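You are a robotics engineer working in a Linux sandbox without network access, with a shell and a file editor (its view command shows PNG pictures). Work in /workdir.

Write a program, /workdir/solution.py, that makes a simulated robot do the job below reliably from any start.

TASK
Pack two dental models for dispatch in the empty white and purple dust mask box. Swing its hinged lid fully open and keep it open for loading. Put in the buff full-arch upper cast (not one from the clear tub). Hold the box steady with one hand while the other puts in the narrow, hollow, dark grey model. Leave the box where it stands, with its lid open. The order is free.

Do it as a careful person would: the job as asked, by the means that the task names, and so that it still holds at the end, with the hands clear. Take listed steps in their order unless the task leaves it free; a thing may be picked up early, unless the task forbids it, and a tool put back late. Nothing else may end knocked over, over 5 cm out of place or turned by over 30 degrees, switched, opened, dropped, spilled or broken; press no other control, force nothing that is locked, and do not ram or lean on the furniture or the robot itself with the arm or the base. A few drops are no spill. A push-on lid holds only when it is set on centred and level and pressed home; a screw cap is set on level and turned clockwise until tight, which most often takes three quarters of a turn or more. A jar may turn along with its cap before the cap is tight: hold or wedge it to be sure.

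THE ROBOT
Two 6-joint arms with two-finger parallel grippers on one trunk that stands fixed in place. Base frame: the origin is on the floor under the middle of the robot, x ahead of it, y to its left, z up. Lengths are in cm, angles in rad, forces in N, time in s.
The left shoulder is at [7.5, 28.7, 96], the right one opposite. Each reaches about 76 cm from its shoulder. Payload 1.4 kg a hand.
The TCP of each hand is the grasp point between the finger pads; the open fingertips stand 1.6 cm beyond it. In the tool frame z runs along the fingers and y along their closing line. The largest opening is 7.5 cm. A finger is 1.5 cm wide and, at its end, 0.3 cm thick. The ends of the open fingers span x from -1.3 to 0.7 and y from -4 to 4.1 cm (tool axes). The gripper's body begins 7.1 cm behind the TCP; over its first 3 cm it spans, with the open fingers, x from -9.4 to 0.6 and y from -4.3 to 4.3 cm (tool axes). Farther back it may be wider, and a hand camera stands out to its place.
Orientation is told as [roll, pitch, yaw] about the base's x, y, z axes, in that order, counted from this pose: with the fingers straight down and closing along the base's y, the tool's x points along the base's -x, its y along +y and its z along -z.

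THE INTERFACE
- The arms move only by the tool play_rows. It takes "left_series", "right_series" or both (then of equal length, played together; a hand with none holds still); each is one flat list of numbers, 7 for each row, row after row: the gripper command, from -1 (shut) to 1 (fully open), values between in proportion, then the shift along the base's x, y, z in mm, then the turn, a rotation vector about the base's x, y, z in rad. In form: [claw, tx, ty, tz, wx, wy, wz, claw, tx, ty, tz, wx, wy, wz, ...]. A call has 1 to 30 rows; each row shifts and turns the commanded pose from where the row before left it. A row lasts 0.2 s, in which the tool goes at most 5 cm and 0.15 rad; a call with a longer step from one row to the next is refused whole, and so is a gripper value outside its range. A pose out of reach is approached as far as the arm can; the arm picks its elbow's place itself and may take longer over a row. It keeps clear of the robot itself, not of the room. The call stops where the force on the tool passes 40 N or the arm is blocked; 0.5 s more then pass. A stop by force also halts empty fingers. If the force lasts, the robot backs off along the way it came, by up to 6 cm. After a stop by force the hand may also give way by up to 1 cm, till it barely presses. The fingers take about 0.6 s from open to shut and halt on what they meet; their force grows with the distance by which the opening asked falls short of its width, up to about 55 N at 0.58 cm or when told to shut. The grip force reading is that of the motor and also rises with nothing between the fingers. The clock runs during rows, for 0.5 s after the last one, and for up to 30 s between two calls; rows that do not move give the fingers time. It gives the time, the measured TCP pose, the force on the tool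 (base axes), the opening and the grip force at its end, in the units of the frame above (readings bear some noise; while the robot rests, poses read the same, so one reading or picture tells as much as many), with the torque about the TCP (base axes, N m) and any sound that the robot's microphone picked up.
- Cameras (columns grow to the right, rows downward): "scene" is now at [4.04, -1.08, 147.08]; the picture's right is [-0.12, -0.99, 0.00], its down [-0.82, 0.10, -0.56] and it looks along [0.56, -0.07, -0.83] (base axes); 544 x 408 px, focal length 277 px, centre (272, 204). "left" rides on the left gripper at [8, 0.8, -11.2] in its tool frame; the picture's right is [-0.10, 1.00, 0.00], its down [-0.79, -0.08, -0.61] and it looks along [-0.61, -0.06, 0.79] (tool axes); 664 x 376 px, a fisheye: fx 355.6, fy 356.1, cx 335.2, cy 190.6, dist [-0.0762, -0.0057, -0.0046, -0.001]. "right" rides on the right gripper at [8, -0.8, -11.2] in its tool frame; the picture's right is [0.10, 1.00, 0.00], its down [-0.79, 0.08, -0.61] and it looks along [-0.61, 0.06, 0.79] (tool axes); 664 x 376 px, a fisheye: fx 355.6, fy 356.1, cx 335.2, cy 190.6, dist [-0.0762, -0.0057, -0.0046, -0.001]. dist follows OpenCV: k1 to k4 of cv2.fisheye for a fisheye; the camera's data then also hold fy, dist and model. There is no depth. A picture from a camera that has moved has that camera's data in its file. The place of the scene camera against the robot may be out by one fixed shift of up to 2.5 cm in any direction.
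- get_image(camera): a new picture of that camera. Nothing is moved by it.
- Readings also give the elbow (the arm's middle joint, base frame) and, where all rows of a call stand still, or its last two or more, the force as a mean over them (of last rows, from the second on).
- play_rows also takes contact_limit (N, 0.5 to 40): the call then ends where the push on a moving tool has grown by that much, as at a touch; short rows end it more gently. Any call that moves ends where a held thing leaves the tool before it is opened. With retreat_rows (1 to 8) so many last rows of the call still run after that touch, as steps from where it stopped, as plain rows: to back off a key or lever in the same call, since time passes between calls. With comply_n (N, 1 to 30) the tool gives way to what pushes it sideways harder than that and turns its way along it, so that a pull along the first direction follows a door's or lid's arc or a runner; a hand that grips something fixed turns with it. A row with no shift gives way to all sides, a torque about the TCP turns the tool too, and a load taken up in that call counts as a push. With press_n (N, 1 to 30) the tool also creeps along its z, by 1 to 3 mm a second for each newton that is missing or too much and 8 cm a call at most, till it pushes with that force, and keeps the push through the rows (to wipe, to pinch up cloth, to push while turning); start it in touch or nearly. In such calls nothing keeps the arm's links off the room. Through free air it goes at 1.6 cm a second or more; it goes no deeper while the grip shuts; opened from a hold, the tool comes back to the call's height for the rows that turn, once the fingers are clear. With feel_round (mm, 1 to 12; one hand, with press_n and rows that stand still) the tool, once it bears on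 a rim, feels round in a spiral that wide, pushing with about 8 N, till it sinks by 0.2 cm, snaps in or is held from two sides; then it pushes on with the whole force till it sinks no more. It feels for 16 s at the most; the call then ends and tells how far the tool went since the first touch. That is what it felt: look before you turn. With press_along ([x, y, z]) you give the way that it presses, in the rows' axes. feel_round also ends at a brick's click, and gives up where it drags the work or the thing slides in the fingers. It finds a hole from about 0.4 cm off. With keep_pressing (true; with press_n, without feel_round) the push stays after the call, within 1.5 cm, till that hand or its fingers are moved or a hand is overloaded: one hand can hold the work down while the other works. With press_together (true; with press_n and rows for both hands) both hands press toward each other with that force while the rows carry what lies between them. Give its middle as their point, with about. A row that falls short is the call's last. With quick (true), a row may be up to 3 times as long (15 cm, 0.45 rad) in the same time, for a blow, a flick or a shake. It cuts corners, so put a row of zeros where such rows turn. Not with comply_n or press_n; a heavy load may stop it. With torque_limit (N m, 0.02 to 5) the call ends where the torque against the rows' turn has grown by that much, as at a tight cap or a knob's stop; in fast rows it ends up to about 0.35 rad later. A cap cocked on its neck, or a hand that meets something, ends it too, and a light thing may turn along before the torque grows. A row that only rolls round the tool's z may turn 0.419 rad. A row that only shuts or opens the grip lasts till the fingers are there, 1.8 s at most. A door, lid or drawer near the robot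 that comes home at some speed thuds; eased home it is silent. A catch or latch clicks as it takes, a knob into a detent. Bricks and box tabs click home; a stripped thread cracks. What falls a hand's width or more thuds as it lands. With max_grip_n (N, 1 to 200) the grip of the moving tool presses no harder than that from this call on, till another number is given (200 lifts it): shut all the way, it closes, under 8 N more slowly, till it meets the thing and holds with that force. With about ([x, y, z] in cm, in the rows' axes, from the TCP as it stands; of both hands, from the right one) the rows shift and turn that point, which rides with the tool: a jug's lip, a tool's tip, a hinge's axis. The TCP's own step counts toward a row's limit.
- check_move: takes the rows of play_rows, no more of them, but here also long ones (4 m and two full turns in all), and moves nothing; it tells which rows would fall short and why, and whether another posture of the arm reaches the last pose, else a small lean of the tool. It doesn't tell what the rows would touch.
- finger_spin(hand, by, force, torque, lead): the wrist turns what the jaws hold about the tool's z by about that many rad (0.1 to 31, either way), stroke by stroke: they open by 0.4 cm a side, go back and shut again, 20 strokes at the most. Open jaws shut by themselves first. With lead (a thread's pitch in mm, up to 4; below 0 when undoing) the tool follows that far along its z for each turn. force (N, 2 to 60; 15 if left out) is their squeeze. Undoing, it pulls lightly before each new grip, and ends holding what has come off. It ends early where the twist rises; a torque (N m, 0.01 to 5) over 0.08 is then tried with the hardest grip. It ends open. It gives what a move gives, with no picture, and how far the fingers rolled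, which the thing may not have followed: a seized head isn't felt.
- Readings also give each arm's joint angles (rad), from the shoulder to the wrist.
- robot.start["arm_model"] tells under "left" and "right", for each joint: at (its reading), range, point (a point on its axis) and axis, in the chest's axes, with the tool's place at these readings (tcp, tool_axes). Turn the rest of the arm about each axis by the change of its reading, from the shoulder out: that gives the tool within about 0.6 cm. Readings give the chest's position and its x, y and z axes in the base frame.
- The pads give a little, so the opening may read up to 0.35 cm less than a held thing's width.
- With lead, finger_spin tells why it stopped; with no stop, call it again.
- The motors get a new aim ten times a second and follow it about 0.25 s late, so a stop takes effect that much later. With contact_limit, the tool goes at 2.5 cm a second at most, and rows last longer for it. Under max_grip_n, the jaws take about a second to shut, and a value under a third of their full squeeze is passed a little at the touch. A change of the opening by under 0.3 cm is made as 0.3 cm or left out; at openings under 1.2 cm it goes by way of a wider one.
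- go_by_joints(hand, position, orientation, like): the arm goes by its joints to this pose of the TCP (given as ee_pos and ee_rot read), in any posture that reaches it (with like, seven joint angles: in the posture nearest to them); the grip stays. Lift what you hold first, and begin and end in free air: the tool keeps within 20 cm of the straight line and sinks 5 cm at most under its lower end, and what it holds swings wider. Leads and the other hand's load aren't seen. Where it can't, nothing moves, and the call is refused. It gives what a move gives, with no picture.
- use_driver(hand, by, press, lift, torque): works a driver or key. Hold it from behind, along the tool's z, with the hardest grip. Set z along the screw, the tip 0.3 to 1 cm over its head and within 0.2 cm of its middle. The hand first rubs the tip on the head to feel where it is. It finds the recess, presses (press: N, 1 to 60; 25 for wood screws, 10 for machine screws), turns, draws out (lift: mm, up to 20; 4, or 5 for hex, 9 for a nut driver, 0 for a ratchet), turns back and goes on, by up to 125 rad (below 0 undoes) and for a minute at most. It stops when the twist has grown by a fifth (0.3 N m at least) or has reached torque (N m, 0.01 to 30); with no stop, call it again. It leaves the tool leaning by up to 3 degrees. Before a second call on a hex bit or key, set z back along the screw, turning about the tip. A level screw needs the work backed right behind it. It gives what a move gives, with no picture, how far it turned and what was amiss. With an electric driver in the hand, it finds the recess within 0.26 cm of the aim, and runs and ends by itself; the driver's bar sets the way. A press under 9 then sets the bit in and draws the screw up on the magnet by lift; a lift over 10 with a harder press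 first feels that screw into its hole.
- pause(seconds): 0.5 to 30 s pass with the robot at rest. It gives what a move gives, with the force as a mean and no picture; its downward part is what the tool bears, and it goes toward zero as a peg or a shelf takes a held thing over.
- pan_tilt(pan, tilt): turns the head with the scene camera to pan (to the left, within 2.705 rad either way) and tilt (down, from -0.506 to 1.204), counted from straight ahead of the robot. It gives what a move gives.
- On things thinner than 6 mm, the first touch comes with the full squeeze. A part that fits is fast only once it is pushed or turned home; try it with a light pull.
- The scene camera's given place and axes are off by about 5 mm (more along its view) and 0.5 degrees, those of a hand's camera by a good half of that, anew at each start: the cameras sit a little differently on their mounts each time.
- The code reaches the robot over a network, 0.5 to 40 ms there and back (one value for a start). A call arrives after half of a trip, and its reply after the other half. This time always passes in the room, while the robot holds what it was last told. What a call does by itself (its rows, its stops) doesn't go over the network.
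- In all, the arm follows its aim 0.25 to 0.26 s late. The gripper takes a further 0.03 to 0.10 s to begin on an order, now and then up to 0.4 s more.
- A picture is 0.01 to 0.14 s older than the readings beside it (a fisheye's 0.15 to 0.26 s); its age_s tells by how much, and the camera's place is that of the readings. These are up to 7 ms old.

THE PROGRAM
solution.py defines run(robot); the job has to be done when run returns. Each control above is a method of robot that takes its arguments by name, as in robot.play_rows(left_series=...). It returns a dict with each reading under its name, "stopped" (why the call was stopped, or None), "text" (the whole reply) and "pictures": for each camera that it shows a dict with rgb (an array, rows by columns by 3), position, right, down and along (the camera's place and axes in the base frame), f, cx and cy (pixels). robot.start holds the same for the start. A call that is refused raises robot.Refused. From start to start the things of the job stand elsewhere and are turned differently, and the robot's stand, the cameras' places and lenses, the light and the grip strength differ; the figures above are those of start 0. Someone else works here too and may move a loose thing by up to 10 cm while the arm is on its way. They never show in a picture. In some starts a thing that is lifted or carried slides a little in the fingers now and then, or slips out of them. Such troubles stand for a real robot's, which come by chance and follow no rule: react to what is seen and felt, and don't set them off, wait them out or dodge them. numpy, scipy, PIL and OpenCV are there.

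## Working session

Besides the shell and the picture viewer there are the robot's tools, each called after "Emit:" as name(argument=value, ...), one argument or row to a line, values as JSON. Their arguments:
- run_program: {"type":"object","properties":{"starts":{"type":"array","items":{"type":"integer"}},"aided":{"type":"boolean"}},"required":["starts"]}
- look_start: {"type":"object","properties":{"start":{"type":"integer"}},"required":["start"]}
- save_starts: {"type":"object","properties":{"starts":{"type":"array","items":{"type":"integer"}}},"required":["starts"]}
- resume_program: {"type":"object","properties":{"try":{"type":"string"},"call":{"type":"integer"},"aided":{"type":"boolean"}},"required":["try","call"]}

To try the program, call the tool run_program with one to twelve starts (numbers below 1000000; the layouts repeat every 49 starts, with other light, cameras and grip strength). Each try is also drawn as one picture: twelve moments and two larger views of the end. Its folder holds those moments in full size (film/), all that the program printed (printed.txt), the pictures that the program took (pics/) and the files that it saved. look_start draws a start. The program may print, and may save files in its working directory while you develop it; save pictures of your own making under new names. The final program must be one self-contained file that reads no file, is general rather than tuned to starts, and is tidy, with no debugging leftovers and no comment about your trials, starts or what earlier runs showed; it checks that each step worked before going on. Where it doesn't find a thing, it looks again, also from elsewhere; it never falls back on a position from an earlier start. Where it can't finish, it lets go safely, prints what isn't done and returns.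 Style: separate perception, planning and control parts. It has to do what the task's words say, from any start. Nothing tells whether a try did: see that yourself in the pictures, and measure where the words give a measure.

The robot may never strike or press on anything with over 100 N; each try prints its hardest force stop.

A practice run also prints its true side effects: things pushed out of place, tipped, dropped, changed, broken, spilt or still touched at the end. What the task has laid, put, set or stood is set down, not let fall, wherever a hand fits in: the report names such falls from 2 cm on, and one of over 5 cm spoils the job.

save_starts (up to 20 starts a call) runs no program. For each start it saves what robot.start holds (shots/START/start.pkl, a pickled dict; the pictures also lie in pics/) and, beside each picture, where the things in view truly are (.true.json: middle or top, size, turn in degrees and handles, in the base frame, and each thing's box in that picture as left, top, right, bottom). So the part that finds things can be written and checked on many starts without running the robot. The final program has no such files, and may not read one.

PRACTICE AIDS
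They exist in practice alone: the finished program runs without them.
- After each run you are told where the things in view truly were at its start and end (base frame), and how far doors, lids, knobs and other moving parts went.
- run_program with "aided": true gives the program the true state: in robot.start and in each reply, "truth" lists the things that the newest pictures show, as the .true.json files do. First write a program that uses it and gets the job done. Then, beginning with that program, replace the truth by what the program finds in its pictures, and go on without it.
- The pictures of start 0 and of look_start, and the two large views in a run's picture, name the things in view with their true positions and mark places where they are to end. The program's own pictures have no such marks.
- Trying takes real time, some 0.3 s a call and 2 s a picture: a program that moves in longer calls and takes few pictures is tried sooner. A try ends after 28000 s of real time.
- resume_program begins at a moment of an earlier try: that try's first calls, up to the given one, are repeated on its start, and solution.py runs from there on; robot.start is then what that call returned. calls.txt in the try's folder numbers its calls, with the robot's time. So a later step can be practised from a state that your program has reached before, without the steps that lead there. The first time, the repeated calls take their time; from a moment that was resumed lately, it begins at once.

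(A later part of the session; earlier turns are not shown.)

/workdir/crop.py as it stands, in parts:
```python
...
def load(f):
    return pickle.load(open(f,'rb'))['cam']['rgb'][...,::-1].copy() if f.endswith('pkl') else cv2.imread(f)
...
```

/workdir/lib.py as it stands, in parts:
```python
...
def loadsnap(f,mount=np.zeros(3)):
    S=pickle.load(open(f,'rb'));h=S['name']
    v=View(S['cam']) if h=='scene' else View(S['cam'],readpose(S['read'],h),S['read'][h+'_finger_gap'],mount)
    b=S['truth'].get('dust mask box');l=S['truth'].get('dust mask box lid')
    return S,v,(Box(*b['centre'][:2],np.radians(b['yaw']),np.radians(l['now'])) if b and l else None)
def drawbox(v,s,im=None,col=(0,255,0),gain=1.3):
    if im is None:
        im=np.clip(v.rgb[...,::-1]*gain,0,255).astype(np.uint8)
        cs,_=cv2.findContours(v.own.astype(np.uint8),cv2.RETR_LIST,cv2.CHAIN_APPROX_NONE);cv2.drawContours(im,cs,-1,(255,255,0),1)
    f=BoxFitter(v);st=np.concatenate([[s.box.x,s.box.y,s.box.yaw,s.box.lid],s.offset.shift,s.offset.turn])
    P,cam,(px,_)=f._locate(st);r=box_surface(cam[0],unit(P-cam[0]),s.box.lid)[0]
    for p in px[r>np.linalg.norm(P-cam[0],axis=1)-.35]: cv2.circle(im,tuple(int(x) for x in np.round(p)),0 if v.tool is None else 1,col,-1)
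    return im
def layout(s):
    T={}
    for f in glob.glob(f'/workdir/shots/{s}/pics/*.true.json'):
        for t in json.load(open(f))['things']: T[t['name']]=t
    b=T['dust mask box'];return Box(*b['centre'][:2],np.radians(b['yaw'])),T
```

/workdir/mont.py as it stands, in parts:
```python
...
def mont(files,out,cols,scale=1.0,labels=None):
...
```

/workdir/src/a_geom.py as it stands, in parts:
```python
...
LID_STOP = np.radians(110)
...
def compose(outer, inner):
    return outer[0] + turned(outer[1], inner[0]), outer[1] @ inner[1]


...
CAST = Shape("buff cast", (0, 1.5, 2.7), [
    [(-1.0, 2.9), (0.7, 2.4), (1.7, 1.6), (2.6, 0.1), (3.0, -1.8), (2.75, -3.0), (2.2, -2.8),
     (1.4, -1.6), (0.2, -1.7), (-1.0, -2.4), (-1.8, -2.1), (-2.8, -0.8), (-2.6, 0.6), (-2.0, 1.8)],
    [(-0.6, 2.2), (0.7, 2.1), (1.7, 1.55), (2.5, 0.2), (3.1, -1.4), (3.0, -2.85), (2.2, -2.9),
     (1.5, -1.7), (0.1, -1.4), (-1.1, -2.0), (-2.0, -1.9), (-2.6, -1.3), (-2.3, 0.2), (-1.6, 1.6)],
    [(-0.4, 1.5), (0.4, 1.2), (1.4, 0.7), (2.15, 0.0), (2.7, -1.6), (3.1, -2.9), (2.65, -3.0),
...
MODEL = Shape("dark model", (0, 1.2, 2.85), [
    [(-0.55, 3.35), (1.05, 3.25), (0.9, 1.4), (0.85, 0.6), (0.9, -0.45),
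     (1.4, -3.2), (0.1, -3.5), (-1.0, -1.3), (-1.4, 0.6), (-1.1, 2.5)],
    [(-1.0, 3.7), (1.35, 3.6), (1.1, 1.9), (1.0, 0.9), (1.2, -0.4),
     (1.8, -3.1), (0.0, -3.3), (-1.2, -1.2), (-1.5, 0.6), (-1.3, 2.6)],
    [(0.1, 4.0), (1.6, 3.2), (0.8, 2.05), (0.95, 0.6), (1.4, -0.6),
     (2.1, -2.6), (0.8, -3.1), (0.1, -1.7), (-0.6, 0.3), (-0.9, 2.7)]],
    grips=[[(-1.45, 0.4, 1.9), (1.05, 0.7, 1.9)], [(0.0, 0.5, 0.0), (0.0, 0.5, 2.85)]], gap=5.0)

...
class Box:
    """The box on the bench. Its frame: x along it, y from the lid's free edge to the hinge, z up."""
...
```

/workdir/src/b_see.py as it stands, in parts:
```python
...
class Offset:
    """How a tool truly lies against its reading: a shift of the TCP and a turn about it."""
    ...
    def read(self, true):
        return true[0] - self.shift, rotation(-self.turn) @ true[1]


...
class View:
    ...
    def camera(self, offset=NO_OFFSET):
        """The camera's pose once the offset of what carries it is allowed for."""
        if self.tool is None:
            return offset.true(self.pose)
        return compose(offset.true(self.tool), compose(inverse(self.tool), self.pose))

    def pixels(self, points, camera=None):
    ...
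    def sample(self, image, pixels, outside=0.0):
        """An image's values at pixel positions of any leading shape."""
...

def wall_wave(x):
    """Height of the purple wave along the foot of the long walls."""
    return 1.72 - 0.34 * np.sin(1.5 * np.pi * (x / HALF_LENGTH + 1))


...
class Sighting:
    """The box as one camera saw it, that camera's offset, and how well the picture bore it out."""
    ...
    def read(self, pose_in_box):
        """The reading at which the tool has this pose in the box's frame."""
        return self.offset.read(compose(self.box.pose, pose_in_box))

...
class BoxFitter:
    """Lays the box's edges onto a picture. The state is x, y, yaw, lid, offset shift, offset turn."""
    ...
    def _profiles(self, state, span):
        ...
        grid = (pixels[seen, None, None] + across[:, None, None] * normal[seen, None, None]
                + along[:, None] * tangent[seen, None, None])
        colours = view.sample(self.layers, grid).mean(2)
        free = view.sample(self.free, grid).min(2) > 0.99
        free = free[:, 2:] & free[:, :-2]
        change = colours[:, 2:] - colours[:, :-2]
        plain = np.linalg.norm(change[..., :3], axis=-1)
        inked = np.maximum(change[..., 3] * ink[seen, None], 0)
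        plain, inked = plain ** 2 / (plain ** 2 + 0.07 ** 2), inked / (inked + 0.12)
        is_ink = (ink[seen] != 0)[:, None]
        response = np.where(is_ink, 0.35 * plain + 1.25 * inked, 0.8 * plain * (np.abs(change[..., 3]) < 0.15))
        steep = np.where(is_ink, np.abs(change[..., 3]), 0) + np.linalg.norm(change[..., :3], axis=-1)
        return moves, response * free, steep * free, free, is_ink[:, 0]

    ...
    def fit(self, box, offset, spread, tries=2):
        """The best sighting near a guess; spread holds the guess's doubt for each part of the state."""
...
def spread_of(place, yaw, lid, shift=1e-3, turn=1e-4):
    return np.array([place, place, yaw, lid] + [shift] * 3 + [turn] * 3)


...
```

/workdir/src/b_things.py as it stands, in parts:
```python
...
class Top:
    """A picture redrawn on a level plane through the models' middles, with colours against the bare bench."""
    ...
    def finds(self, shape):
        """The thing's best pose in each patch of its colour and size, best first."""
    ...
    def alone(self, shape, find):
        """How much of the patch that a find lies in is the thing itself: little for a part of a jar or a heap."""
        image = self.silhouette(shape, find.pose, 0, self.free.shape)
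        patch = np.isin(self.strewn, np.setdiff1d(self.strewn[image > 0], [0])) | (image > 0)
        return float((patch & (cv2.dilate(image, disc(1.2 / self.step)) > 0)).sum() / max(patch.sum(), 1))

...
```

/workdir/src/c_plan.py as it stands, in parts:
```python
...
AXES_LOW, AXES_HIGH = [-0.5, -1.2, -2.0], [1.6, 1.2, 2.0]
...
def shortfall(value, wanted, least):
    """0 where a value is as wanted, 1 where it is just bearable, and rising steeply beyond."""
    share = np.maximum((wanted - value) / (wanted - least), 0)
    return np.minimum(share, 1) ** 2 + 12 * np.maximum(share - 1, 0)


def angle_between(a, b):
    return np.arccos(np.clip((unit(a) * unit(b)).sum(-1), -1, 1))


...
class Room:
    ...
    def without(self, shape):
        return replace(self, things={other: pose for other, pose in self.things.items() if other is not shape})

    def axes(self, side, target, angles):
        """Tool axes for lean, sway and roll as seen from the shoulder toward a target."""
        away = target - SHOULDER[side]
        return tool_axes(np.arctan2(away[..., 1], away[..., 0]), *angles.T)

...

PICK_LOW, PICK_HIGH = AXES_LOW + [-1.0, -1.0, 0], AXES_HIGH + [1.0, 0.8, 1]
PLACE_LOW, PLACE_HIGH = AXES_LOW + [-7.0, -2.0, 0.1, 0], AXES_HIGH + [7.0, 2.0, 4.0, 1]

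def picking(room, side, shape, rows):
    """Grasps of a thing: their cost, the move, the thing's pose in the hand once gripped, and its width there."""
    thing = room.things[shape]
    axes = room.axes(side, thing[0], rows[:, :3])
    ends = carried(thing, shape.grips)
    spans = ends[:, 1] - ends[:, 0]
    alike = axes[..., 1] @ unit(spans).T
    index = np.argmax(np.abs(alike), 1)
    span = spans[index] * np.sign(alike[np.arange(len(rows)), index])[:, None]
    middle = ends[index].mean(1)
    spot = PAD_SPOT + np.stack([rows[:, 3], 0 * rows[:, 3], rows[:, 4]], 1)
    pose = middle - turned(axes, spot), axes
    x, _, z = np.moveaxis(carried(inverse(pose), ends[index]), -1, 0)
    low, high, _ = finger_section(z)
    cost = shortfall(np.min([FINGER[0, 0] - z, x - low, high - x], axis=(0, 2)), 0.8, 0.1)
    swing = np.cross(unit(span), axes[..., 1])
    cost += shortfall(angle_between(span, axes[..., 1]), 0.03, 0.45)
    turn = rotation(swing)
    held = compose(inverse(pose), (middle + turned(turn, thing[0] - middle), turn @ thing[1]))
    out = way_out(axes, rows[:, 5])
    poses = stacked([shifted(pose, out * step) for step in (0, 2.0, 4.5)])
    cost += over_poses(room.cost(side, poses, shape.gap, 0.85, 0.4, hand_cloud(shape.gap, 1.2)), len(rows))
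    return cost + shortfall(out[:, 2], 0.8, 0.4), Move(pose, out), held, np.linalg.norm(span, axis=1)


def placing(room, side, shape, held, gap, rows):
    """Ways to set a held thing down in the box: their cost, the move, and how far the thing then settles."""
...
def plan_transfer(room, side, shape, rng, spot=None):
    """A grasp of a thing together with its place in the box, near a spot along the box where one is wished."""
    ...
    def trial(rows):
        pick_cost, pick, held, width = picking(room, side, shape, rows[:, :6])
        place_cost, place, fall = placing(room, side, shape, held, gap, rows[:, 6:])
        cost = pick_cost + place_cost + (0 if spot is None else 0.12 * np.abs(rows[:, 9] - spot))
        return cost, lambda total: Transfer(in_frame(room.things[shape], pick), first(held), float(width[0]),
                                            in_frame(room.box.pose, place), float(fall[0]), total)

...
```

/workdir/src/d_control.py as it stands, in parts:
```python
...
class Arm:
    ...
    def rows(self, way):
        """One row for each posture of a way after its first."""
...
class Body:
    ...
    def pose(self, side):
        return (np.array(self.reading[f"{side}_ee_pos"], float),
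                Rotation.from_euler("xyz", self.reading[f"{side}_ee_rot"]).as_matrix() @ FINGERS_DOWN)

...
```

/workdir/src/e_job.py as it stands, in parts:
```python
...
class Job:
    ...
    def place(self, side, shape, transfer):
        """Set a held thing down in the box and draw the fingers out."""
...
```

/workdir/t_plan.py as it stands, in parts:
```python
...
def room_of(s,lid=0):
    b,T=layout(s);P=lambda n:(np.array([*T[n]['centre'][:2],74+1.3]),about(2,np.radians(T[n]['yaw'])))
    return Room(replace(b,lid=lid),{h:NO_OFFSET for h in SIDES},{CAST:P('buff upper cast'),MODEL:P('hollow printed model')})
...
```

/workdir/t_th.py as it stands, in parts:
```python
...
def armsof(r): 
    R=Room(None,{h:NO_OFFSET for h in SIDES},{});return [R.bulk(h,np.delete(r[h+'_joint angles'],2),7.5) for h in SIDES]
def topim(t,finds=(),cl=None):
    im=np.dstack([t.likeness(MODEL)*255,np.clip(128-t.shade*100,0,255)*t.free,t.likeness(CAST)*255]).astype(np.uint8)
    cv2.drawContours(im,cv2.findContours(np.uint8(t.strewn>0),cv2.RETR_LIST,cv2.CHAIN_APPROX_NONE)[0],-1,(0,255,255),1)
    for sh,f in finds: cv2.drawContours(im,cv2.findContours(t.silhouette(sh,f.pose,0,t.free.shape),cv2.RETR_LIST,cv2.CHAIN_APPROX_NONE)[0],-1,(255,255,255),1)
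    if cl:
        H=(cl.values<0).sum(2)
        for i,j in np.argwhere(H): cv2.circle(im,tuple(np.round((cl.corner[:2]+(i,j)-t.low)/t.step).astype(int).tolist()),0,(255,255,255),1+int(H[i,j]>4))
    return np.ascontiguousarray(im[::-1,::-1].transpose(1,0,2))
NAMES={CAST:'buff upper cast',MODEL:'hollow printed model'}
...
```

View /workdir/runs/012_start1/film.png

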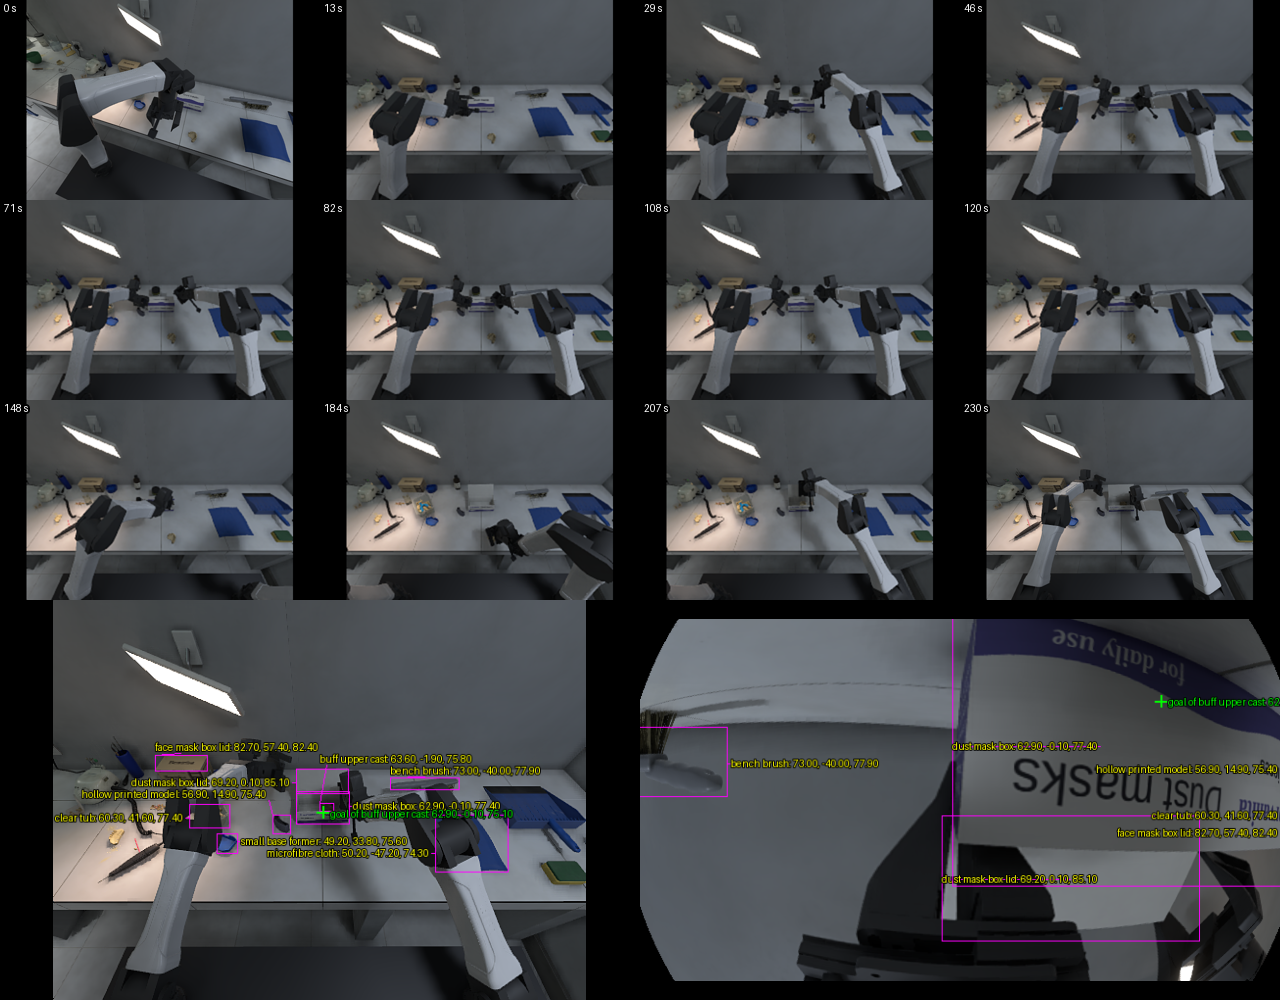

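```bash
cd /workdir && cat mont.py crop.py t_th.py; cat > t_snap.py <<'E'
from lib import *
# usage: t_snap.py out run nums...
out,run=sys.argv[1:3];ims=[]
for n in sys.argv[3:]:
    f=glob.glob(f'runs/{run}/snap{int(n):02d}_*.pkl')[0]
    S0=pickle.load(open(f,'rb'));S,v,tb=loadsnap(f,S0['mounts'].get(S0['name'],np.zeros(3)))
    im=np.clip(v.rgb[...,::-1]*1.2,0,255).astype(np.uint8)
    if S['box']: drawbox(v,Sighting(Box(*S['box']),Offset(*S['off'][S['name']])),im)
    cv2.putText(im,f"{n} {S['name']}",(5,20),0,.6,(0,255,255),2);ims.append(cv2.copyMakeBorder(im,0,408-im.shape[0],0,664-im.shape[1],0))
while len(ims)%2: ims.append(0*ims[0])
cv2.imwrite(out,np.vstack([np.hstack(ims[i:i+2]) for i in range(0,len(ims),2)]))
E
python t_snap.py v/a.png 012_start7 1 6 8 10 17 18
```

```text
import sys,cv2,numpy as np
def mont(files,out,cols,scale=1.0,labels=None):
    ims=[]
    for i,f in enumerate(files):
        im=cv2.imread(f) if isinstance(f,str) else f
        im=cv2.resize(im,None,fx=scale,fy=scale,interpolation=cv2.INTER_AREA if scale<1 else cv2.INTER_CUBIC)
        cv2.putText(im,(labels[i] if labels else (f[-28:] if isinstance(f,str) else str(i))),(3,14),0,0.45,(0,255,255),1)
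        ims.append(im)
    h=max(i.shape[0] for i in ims);w=max(i.shape[1] for i in ims)
    rows=(len(ims)+cols-1)//cols
    M=np.zeros((rows*h,cols*w,3),np.uint8)
    for i,im in enumerate(ims): M[i//cols*h:i//cols*h+im.shape[0],i%cols*w:i%cols*w+im.shape[1]]=im
    cv2.imwrite(out,M)
if __name__=='__main__':
    mont(sys.argv[4:],sys.argv[1],int(sys.argv[2]),float(sys.argv[3]))
import sys,pickle,cv2,numpy as np
from mont import mont
def load(f):
    return pickle.load(open(f,'rb'))['cam']['rgb'][...,::-1].copy() if f.endswith('pkl') else cv2.imread(f)
if __name__=='__main__':
    out,cols,scale,gain=sys.argv[1],int(sys.argv[2]),float(sys.argv[3]),float(sys.argv[4])
    ims=[];lab=[]
    for a in sys.argv[5:]:
        f,b=a.split(':');x0,y0,x1,y1=map(int,b.split(','))
        ims.append(np.clip(load(f)[y0:y1,x0:x1]*gain,0,255).astype(np.uint8));lab.append(f[-16:])
    mont(ims,out,cols,scale,lab)
from lib import *
def armsof(r): 
    R=Room(None,{h:NO_OFFSET for h in SIDES},{});return [R.bulk(h,np.delete(r[h+'_joint angles'],2),7.5) for h in SIDES]
def topim(t,finds=(),cl=None):
    im=np.dstack([t.likeness(MODEL)*255,np.clip(128-t.shade*100,0,255)*t.free,t.likeness(CAST)*255]).astype(np.uint8)
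    cv2.drawContours(im,cv2.findContours(np.uint8(t.strewn>0),cv2.RETR_LIST,cv2.CHAIN_APPROX_NONE)[0],-1,(0,255,255),1)
    for sh,f in finds: cv2.drawContours(im,cv2.findContours(t.silhouette(sh,f.pose,0,t.free.shape),cv2.RETR_LIST,cv2.CHAIN_APPROX_NONE)[0],-1,(255,255,255),1)
    if cl:
        H=(cl.values<0).sum(2)
        for i,j in np.argwhere(H): cv2.circle(im,tuple(np.round((cl.corner[:2]+(i,j)-t.low)/t.step).astype(int).tolist()),0,(255,255,255),1+int(H[i,j]>4))
    return np.ascontiguousarray(im[::-1,::-1].transpose(1,0,2))
NAMES={CAST:'buff upper cast',MODEL:'hollow printed model'}
def err(f,T):
    e=f.pose[0][:2]-T['centre'][:2];return np.r_[e,np.degrees(wrapped(np.arctan2(f.pose[1][1,0],f.pose[1][0,0])-np.radians(T['yaw']))),f.pose[1][2,2],f.fit]
if __name__=='__main__':
    ims=[]
    for s in (28,5,14):
        S,v,b=loadsnap(f'runs/011_start{s}/snap01_scene.pkl');t0=time.time();b=search_box(v,NO_OFFSET,[0]).box
        t=Top(v,NO_OFFSET,b,armsof(S['read']),(22,-62),(98,66),.2);F=[];T=layout(s)[1]
        for sh in (CAST,MODEL):
            fs=t.finds(sh);F+=[(sh,fs[0])];print(s,sh.name,err(fs[0],T[NAMES[sh]]),[(f.pose[0][:2].round().tolist(),round(f.fit,2),round(t.alone(sh,f),2)) for f in fs[:4]])
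        ims.append(topim(t,F,t.clutter(b,{k:f.pose for k,f in F})));print(time.time()-t0)
    mont(ims,'v/a.png',3,.72)
    M=pickle.load(open('mounts.pkl','rb'));FF=pickle.load(open('fits.pkl','rb'))
    for h,sh in (('left',MODEL),('right',CAST)):
      for s in (28,5,14):
        o=[x for x in FF if x[:2]==(s,h)];off=Offset(np.mean([x[3] for x in o],0),np.mean([x[4] for x in o],0));E=[];T=layout(s)[1][NAMES[sh]];t0=time.time()
        for f in sorted(glob.glob(f'runs/011_start{s}/snap*{h}_obj.pkl')):
            S,v,b=loadsnap(f,M[s,h]);c=np.array(T['centre'][:2]);t=Top(v,off,layout(s)[0],[],c-18,c+18,.12)
            E.append(err(t.finds(sh)[0],T))
        E=np.array(E);print(s,h,E.mean(0),E.std(0),E[:,4].min().round(2),round((time.time()-t0)/10,1))
```

View /workdir/v/a.png

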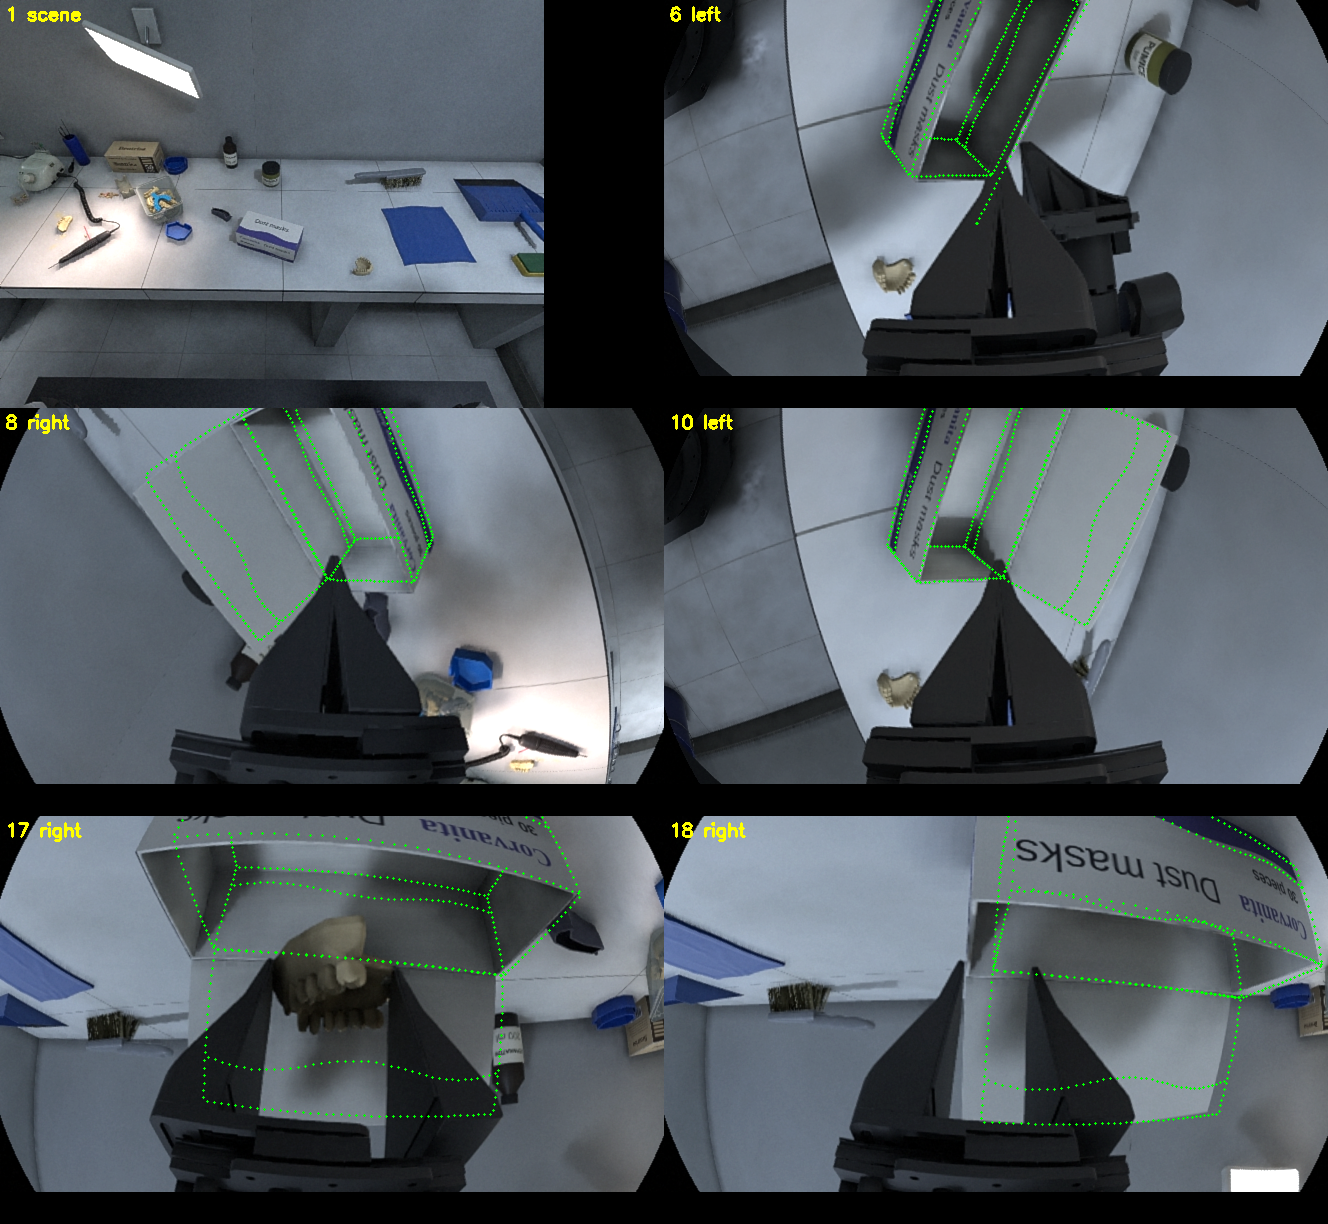

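```bash
cd /workdir && export OMP_NUM_THREADS=1 OPENBLAS_NUM_THREADS=1 && cat > t_h2.py <<'E'
from t_th import *
ims=[];raw=[]
for run,s in (('012_start1',1),('012_start7',7)):
    S,v,b=loadsnap(f'runs/{run}/snap01_scene.pkl');S2=pickle.load(open(glob.glob(f'runs/{run}/snap04*')[0],'rb'))
    t=Top(v,Offset(*S2['off']['scene']),Box(*S2['box']),armsof(S['read']),(22,-62),(98,66),.2);F=[];T=layout(s)[1]
    for sh in (CAST,MODEL):
        fs=t.finds(sh);F+=[(sh,f) for f in fs[:3]];print(s,sh.name,T[NAMES[sh]]['centre'],[(f.pose[0][:2].round().tolist(),round(f.fit,2),round(t.alone(sh,f),2)) for f in fs[:6]])
    ims.append(topim(t,F))
    raw.append(np.ascontiguousarray(np.uint8(v.sample(v.rgb,v.pixels(t.places,v.camera(Offset(*S2['off']['scene'])))))[::-1,::-1,::-1].transpose(1,0,2)))
mont(ims+raw,'v/a.png',2,1)
E
python t_h2.py
```

```text
1 buff cast [37.8, -6.8, 75.4] [([38.0, -7.0], 0.85, 1.0), ([75.0, 3.0], 0.65, 0.4), ([74.0, -46.0], 0.39, 0.66), ([62.0, 40.0], 0.34, 0.47), ([78.0, 56.0], 0.2, 0.16)]
1 dark model [56.9, 14.9, 75.4] [([56.0, 15.0], 0.85, 0.92), ([80.0, 4.0], 0.64, 0.66), ([93.0, 23.0], 0.63, 0.5), ([100.0, 62.0], 0.57, 0.79), ([43.0, 60.0], 0.5, 0.39), ([54.0, 64.0], 0.5, 0.21)]
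7 buff cast [47.0, -28.9, 75.4] [([47.0, -28.0], 0.76, 1.0), ([70.0, 35.0], 0.6, 0.21), ([85.0, -2.0], 0.54, 0.41), ([74.0, 43.0], 0.43, 0.24), ([83.0, -51.0], 0.42, 0.64)]
7 dark model [66.6, 15.6, 75.4] [([66.0, 16.0], 0.76, 0.99), ([91.0, -1.0], 0.56, 0.57), ([53.0, 56.0], 0.51, 0.57), ([66.0, 60.0], 0.41, 0.77)]
```

View /workdir/v/a.png

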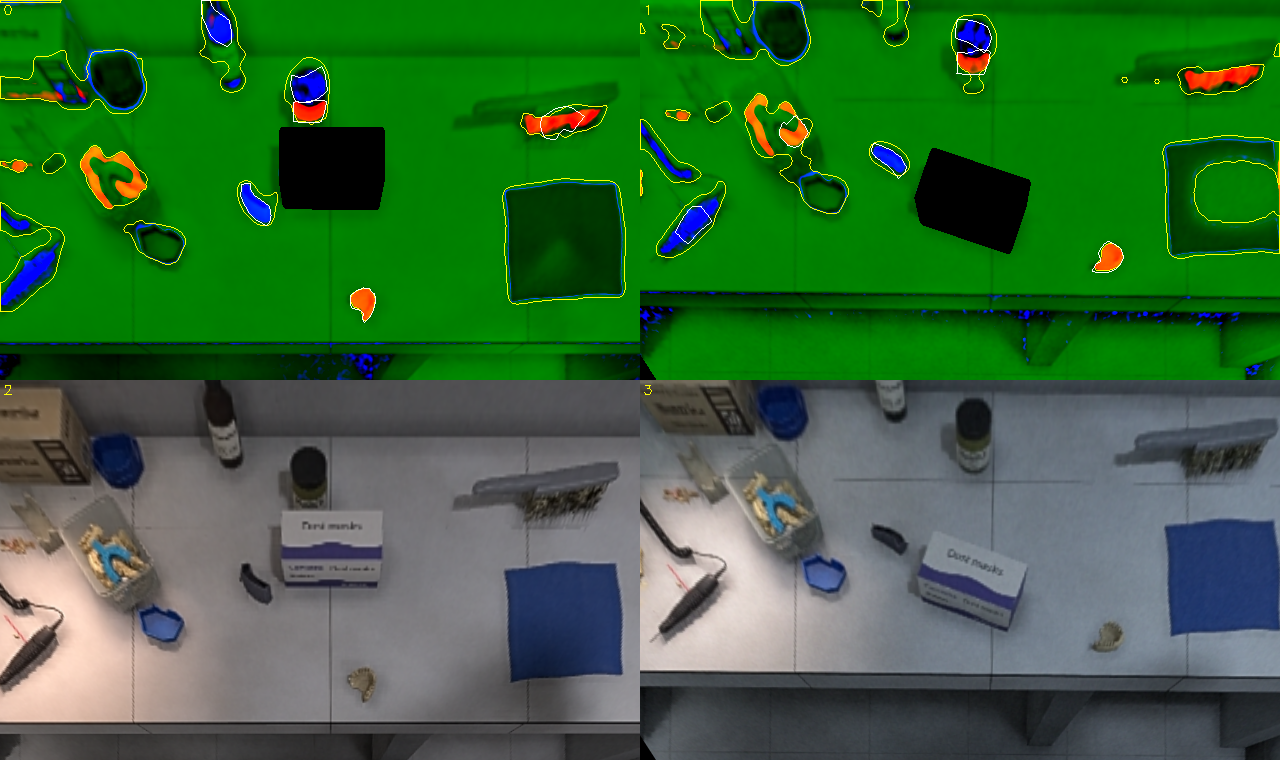

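```bash
cd /workdir && export OMP_NUM_THREADS=1 OPENBLAS_NUM_THREADS=1 && cat > t_b2.py <<'E'
from lib import *
ims=[]
for run,nums in (('012_start7',(6,7,8,9,10,11,12,13,14,17,18)),('012_start1',(7,12,13,14,17,18))):
    base=pickle.load(open(glob.glob(f'runs/{run}/snap04*')[0],'rb'))
    for n in nums:
        f=glob.glob(f'runs/{run}/snap{n:02d}_*.pkl')[0];h=f.split('_')[-1][:-4]
        S,v,tb=loadsnap(f,base['mounts'][h]);F=BoxFitter(v)
        t=time.time();s=F.fit(tb,Offset(*base['off'][h]),spread_of(.02,.003,.03,.5,.02),2)
        print(run,n,h,f'{s.support:.0f} {s.share:.2f} lid {np.degrees(s.box.lid):.0f}/{np.degrees(tb.lid):.0f}',s.offset.shift,np.degrees(s.offset.turn).round(1),f'{time.time()-t:.1f}s')
        if run[-1]=='7' and n in(6,8,10,12,17,18): ims.append(drawbox(v,s))
mont(ims,'v/a.png',2,1)
E
python t_b2.py
```

```text
012_start7 6 left 98 0.85 lid 41/41 [-0.8   0.44  0.35] [ 0.5 -2.2 -0.4] 0.2s
012_start7 7 right 226 0.85 lid 45/41 [-0.1  -0.4  -0.31] [ 3.   1.3 -1.6] 0.3s
012_start7 8 right 150 0.60 lid 110/110 [ 0.07 -0.17 -0.48] [ 2.7  2.8 -4. ] 0.3s
012_start7 9 left 154 0.73 lid 110/110 [-0.1   0.09 -0.22] [ 0.6 -1.5 -0.7] 0.2s
012_start7 10 left 136 0.60 lid 110/110 [-0.42 -0.06 -0.3 ] [ 0.6 -1.7 -0.8] 0.3s
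012_start7 11 right 139 0.60 lid 110/110 [ 0.45 -0.2  -0.67] [ 2.3  2.7 -2.8] 0.2s
012_start7 12 right 134 0.53 lid 110/110 [ 0.01 -0.16 -0.34] [ 2.6  2.9 -3.8] 0.3s
012_start7 13 left 167 0.73 lid 110/110 [-0.14  0.01 -0.2 ] [ 0.7 -1.7 -0.8] 0.2s
012_start7 14 left 152 0.63 lid 110/110 [-0.38 -0.08 -0.29] [ 0.7 -1.5 -0.8] 0.3s
012_start7 17 right 58 0.44 lid 110/110 [ 0.05 -0.25 -0.33] [ 3.1  1.7 -3.9] 0.3s
012_start7 18 right 90 0.52 lid 110/110 [-0.08  0.   -0.07] [ 3.8  1.5 -2.9] 0.2s
012_start1 7 left 33 0.53 lid 4/4 [-0.24  0.52 -0.35] [-0.3  0.6  1.1] 0.2s
012_start1 12 left 186 0.88 lid 25/26 [-0.09  0.21 -0.41] [-0.9  1.5  1.2] 0.2s
012_start1 13 left 141 0.65 lid 27/26 [-0.02  0.43 -0.43] [-0.9  0.9  1. ] 0.2s
012_start1 14 left 172 0.63 lid 110/110 [-0.07  0.23 -0.49] [-1.   1.6  1.2] 0.3s
012_start1 17 right 93 0.57 lid 109/110 [ 0.07 -0.11 -0.59] [-0.2  0.  -0.2] 0.2s
012_start1 18 right 166 0.70 lid 109/110 [ 0.26 -0.27 -0.52] [-0.2  0.9 -0.3] 0.3s
```

View /workdir/v/a.png

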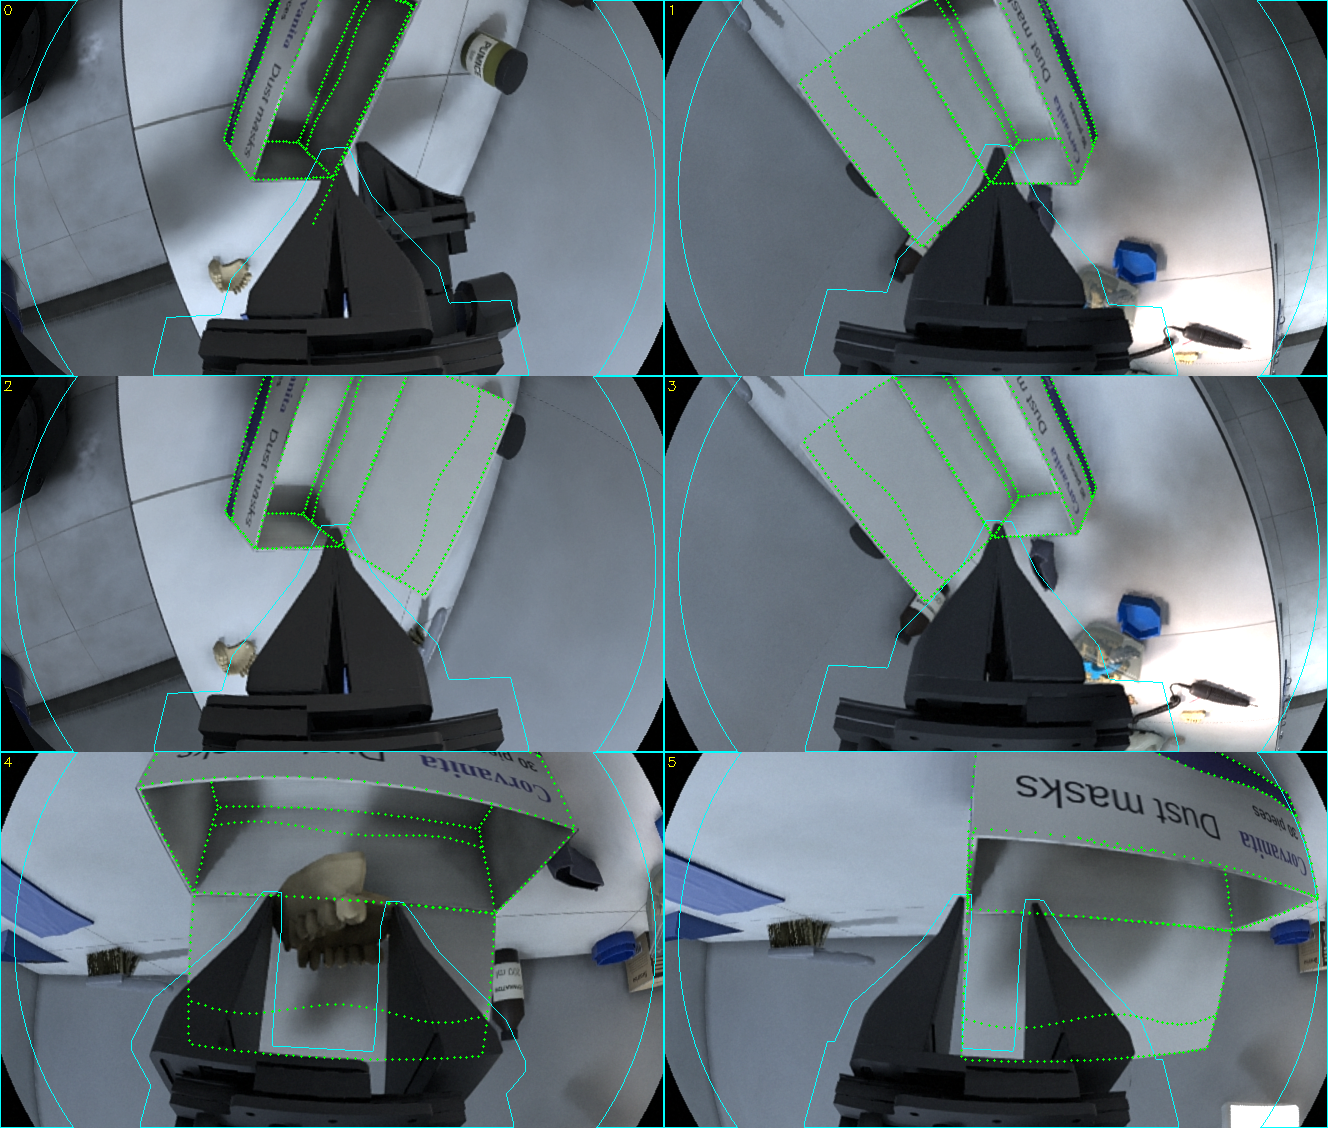

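```bash
cd /workdir && export OMP_NUM_THREADS=1 OPENBLAS_NUM_THREADS=1
python - <<'E'
import re
s=open('src/a_geom.py').read()
s=s.replace("""    grips=[[(-1.45, 0.4, 1.9), (1.05, 0.7, 1.9)], [(0.0, 0.5, 0.0), (0.0, 0.5, 2.85)]], gap=5.0)""",
"""    grips=[[(-1.45, 0.4, 1.9), (1.05, 0.7, 1.9)], [(-1.3, 2.5, 1.7), (1.15, 2.45, 1.7)],
           [(-0.7, -2.05, 1.7), (1.5, -1.4, 1.7)], [(0.0, 0.5, 0.0), (0.0, 0.5, 2.85)]], gap=5.0)""")
open('src/a_geom.py','w').write(s)
s=open('src/c_plan.py').read()
s=s.replace("""PICK_LOW, PICK_HIGH = AXES_LOW + [-1.0, -1.0, 0], AXES_HIGH + [1.0, 0.8, 1]
PLACE_LOW, PLACE_HIGH = AXES_LOW + [-7.0, -2.0, 0.1, 0], AXES_HIGH + [7.0, 2.0, 4.0, 1]""",
"""PICK_LOW, PICK_HIGH = AXES_LOW + [-1.0, -1.0, 0, 0], AXES_HIGH + [1.0, 0.8, 1, 1]
PLACE_LOW, PLACE_HIGH = AXES_LOW + [-7.5, -3.0, 0.1, 0], AXES_HIGH + [7.5, 3.0, 4.5, 1]""")
s=s.replace("""    index = np.argmax(np.abs(alike), 1)
""","""    index = np.minimum(rows[:, 6] * len(spans), len(spans) - 1).astype(int)
""")
s=s.replace("""    cost += shortfall(angle_between(span, axes[..., 1]), 0.03, 0.45)
""","""    cost += shortfall(angle_between(span, axes[..., 1]), 0.03, 0.45) + 0.08 * np.linalg.norm(middle - thing[0], axis=1)
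""")
s=s.replace("picking(room, side, shape, rows[:, :6])","picking(room, side, shape, rows[:, :7])").replace("placing(room, side, shape, held, gap, rows[:, 6:])","placing(room, side, shape, held, gap, rows[:, 7:])").replace("np.abs(rows[:, 9] - spot)","np.abs(rows[:, 10] - spot)")
open('src/c_plan.py','w').write(s)
E
cat t_p2.py; cat > t_p3.py <<'E'
from t_plan import *
def one(a):
    s,=a;rng=np.random.default_rng(s);t=time.time();r=room_of(s,LID_STOP);o=''
    for sh,h,rr in ((CAST,'right',r),(CAST,'left',r),(MODEL,'left',r.without(CAST)),(MODEL,'right',r.without(CAST))):
        c=plan_transfer(rr,h,sh,rng);o+=f'{sh.name[0]}{h[0]} {c.cost:5.1f} f{c.fall:.1f} x{compose(c.place.pose,c.held)[0][0]:+.0f} | '
    return f'{s:2d} {o} {time.time()-t:.0f}s'
if __name__=='__main__':
    print('\n'.join(Pool(2).map(one,[(int(s),) for s in sys.argv[1:]],1)))
E
python t_p3.py 0 2 6 10 11 19 22 24 33 34 3 12 14 36
```

```text
from t_plan import *
def one(a):
    s,shape,side=a;shape=(CAST,MODEL)[shape]
    rng=np.random.default_rng(s);o=f'{s:2d} {shape.name[:4]} {side[0]} '
    r=room_of(s,LID_STOP);r=replace(r,things={})
    g=shape.grips[2 if shape is CAST else 0];gap=release_gap(np.linalg.norm(g[1]-g[0]))
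    base=Rotation.align_vectors([[0,1,0],[0,0,-1]],[g[1]-g[0],[0,0,1]])[0].as_matrix()
    def trial(rows):
        R=about(1,rows[:,7])@about(2,np.pi*(rows[:,9]>0))@base
        held=PAD_SPOT+np.outer(rows[:,8],[0,0,1])-turned(R,g.mean(0)+np.outer(rows[:,10],[0,shape is MODEL,0])),R
        c,m,f=placing(r,side,shape,held,gap,rows[:,:7])
        def res(t):
            cl=hand_cloud(gap,1.1);G=r.gaps(m.pose,cl);q,sp=joints_for(side,m.pose)
            d=' '.join(f'{k} {v.min():.1f}@{cl.centres[v.argmin()].round(0)}' for k,v in G.items() if k!='bench')
            return f'{t:5.1f} f{f[0]:.1f} h{rows[0,5]:.1f} X{rows[0,3]:4.1f} Y{rows[0,4]:4.1f} Lsr{np.degrees(rows[0,:3]).round()} g{rows[0,7]:.1f} {rows[0,10]:.1f} sp{sp[0]:.1f} arm {r.arm_gap(side,q,gap)[0]:.1f} {d}'
        return c,res
    return o+best_of([Search(trial,[-.5,-1.45,-2,-7.5,-3,.1,0]+[-.9,-.5,-1,-2.8],[1.6,1.45,2,7.5,3,4.5,1]+[.9,.4,1,2.6],rng,64) for _ in range(8)],80)
if __name__=='__main__':
    print('\n'.join(Pool(2).map(one,[(s,k,h) for s in (6,10,11,19,24) for k in (0,1) for h in SIDES],1)))
 0 br   3.1 f3.2 x+1 | bl   3.5 f2.2 x-1 | dl   1.5 f1.8 x+4 | dr  20.8 f1.2 x+2 |  8s
 2 br   4.0 f3.7 x-2 | bl   2.1 f2.3 x+1 | dl   1.1 f1.7 x-3 | dr   1.9 f2.4 x-5 |  8s
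 6 br   3.1 f3.3 x-4 | bl  19.3 f3.4 x+2 | dl   2.2 f2.3 x+4 | dr   1.1 f1.8 x-4 |  8s
10 br  15.8 f3.8 x-6 | bl  14.2 f2.5 x+6 | dl   3.5 f3.2 x+3 | dr  14.0 f2.8 x-4 |  8s
11 br   7.7 f3.8 x-6 | bl   8.9 f4.2 x+5 | dl   3.0 f2.9 x+6 | dr   5.2 f3.8 x-4 |  8s
19 br   6.3 f3.8 x+5 | bl   3.9 f3.2 x+3 | dl   1.1 f1.6 x+3 | dr   6.2 f3.7 x+6 |  8s
22 br   5.8 f3.8 x+3 | bl   0.8 f1.7 x+0 | dl   0.6 f1.5 x+3 | dr   4.8 f3.5 x+4 |  8s
24 br   4.8 f3.6 x-3 | bl  78.2 f3.6 x-0 | dl   6.1 f3.8 x+2 | dr   2.3 f1.9 x-2 |  8s
33 br   3.7 f3.1 x-1 | bl   3.0 f1.8 x-0 | dl   0.7 f1.5 x-1 | dr   2.6 f2.7 x-4 |  8s
34 br   1.5 f2.3 x+1 | bl   3.6 f3.4 x+1 | dl   1.2 f2.0 x+2 | dr   1.6 f2.0 x+1 |  8s
 3 br   1.9 f2.7 x+1 | bl   0.7 f1.3 x+1 | dl   0.6 f1.4 x+4 | dr   0.5 f1.3 x+4 |  8s
12 br   1.5 f2.3 x+1 | bl   8.3 f3.7 x-3 | dl   2.9 f2.5 x-3 | dr   0.6 f1.4 x-4 |  8s
14 br   1.6 f2.3 x-3 | bl  33.0 f2.0 x+0 | dl   1.0 f1.8 x-3 | dr   2.4 f2.7 x-5 |  8s
36 br   3.0 f3.0 x-1 | bl  26.9 f3.9 x-1 | dl   4.5 f3.7 x-2 | dr   0.9 f1.7 x-4 |  8s
```

```bash
cd /workdir && export OMP_NUM_THREADS=1 OPENBLAS_NUM_THREADS=1 && python - <<'E'
s=open('src/b_see.py').read()
s=s.replace("plain ** 2 / (plain ** 2 + 0.07 ** 2)","plain ** 2 / (plain ** 2 + FAINT ** 2)")
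s=s.replace("def wall_wave(x):","FAINT = 0.07\n\n\ndef wall_wave(x):",1)
open('src/b_see.py','w').write(s)
E
cat > t_b3.py <<'E'
from lib import *
import lib
from multiprocessing import Pool
D=[]
for run,nums in (('012_start7',(4,5,6,7,8,9,11,12,14,17,18)),('012_start1',(4,5,7,8,12,13,14,17,18))):
    base=pickle.load(open(glob.glob(f'runs/{run}/snap04*')[0],'rb'))
    for n in nums:
        f=glob.glob(f'runs/{run}/snap{n:02d}_*.pkl')[0];h=f.split('_')[-1][:-4]
        S,v,tb=loadsnap(f,base['mounts'][h]);D.append((v,tb,Offset(*base['off'][h])))
def one(c):
    lib.FAINT=c;rng=np.random.default_rng(0);T=[];Fa=[]
    for v,tb,off in D:
        F=BoxFitter(v);sp=spread_of(.02,.003,.03,.5,.02)
        s=F.fit(tb,off,sp,2);T.append(s.share);b=[]
        for k in range(3):
            a=rng.uniform(0,7);d=rng.uniform(3,9)
            b.append(F.fit(replace(tb,x=tb.x+d*np.cos(a),y=tb.y+d*np.sin(a),yaw=tb.yaw+rng.normal()*.1),off,sp,2).share)
        Fa.append(max(b))
    return f'{c}\n{np.array(T)}\n{np.array(Fa)}'
print('\n'.join(Pool(2).map(one,[.07,.05,.035,.025],1)))
E
python t_b3.py
```

```text
0.07
[0.97 0.8  0.85 0.85 0.6  0.73 0.6  0.53 0.63 0.44 0.52 0.77 0.76 0.53 0.83 0.88 0.65 0.63 0.57 0.7 ]
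[0.49 0.26 0.52 0.51 0.34 0.43 0.45 0.29 0.11 0.07 0.19 0.69 0.58 0.14 0.5  0.36 0.5  0.37 0.23 0.31]
0.05
[0.99 0.83 0.87 0.91 0.68 0.77 0.68 0.65 0.76 0.56 0.62 0.79 0.73 0.6  0.84 0.92 0.66 0.72 0.66 0.75]
[0.56 0.26 0.55 0.56 0.4  0.48 0.56 0.33 0.15 0.08 0.22 0.74 0.59 0.15 0.49 0.38 0.5  0.45 0.26 0.35]
0.035
[0.99 0.85 0.88 0.94 0.75 0.79 0.75 0.75 0.83 0.64 0.69 0.79 0.78 0.71 0.84 0.94 0.72 0.77 0.71 0.8 ]
[0.57 0.28 0.56 0.62 0.45 0.52 0.66 0.38 0.16 0.1  0.31 0.74 0.59 0.19 0.51 0.43 0.58 0.54 0.29 0.39]
0.025
[1.   0.86 0.88 0.96 0.8  0.8  0.8  0.81 0.86 0.69 0.71 0.8  0.79 0.77 0.84 0.96 0.82 0.82 0.75 0.85]
[0.59 0.3  0.61 0.6  0.51 0.54 0.68 0.48 0.24 0.33 0.36 0.75 0.61 0.21 0.5  0.44 0.53 0.56 0.35 0.45]
```

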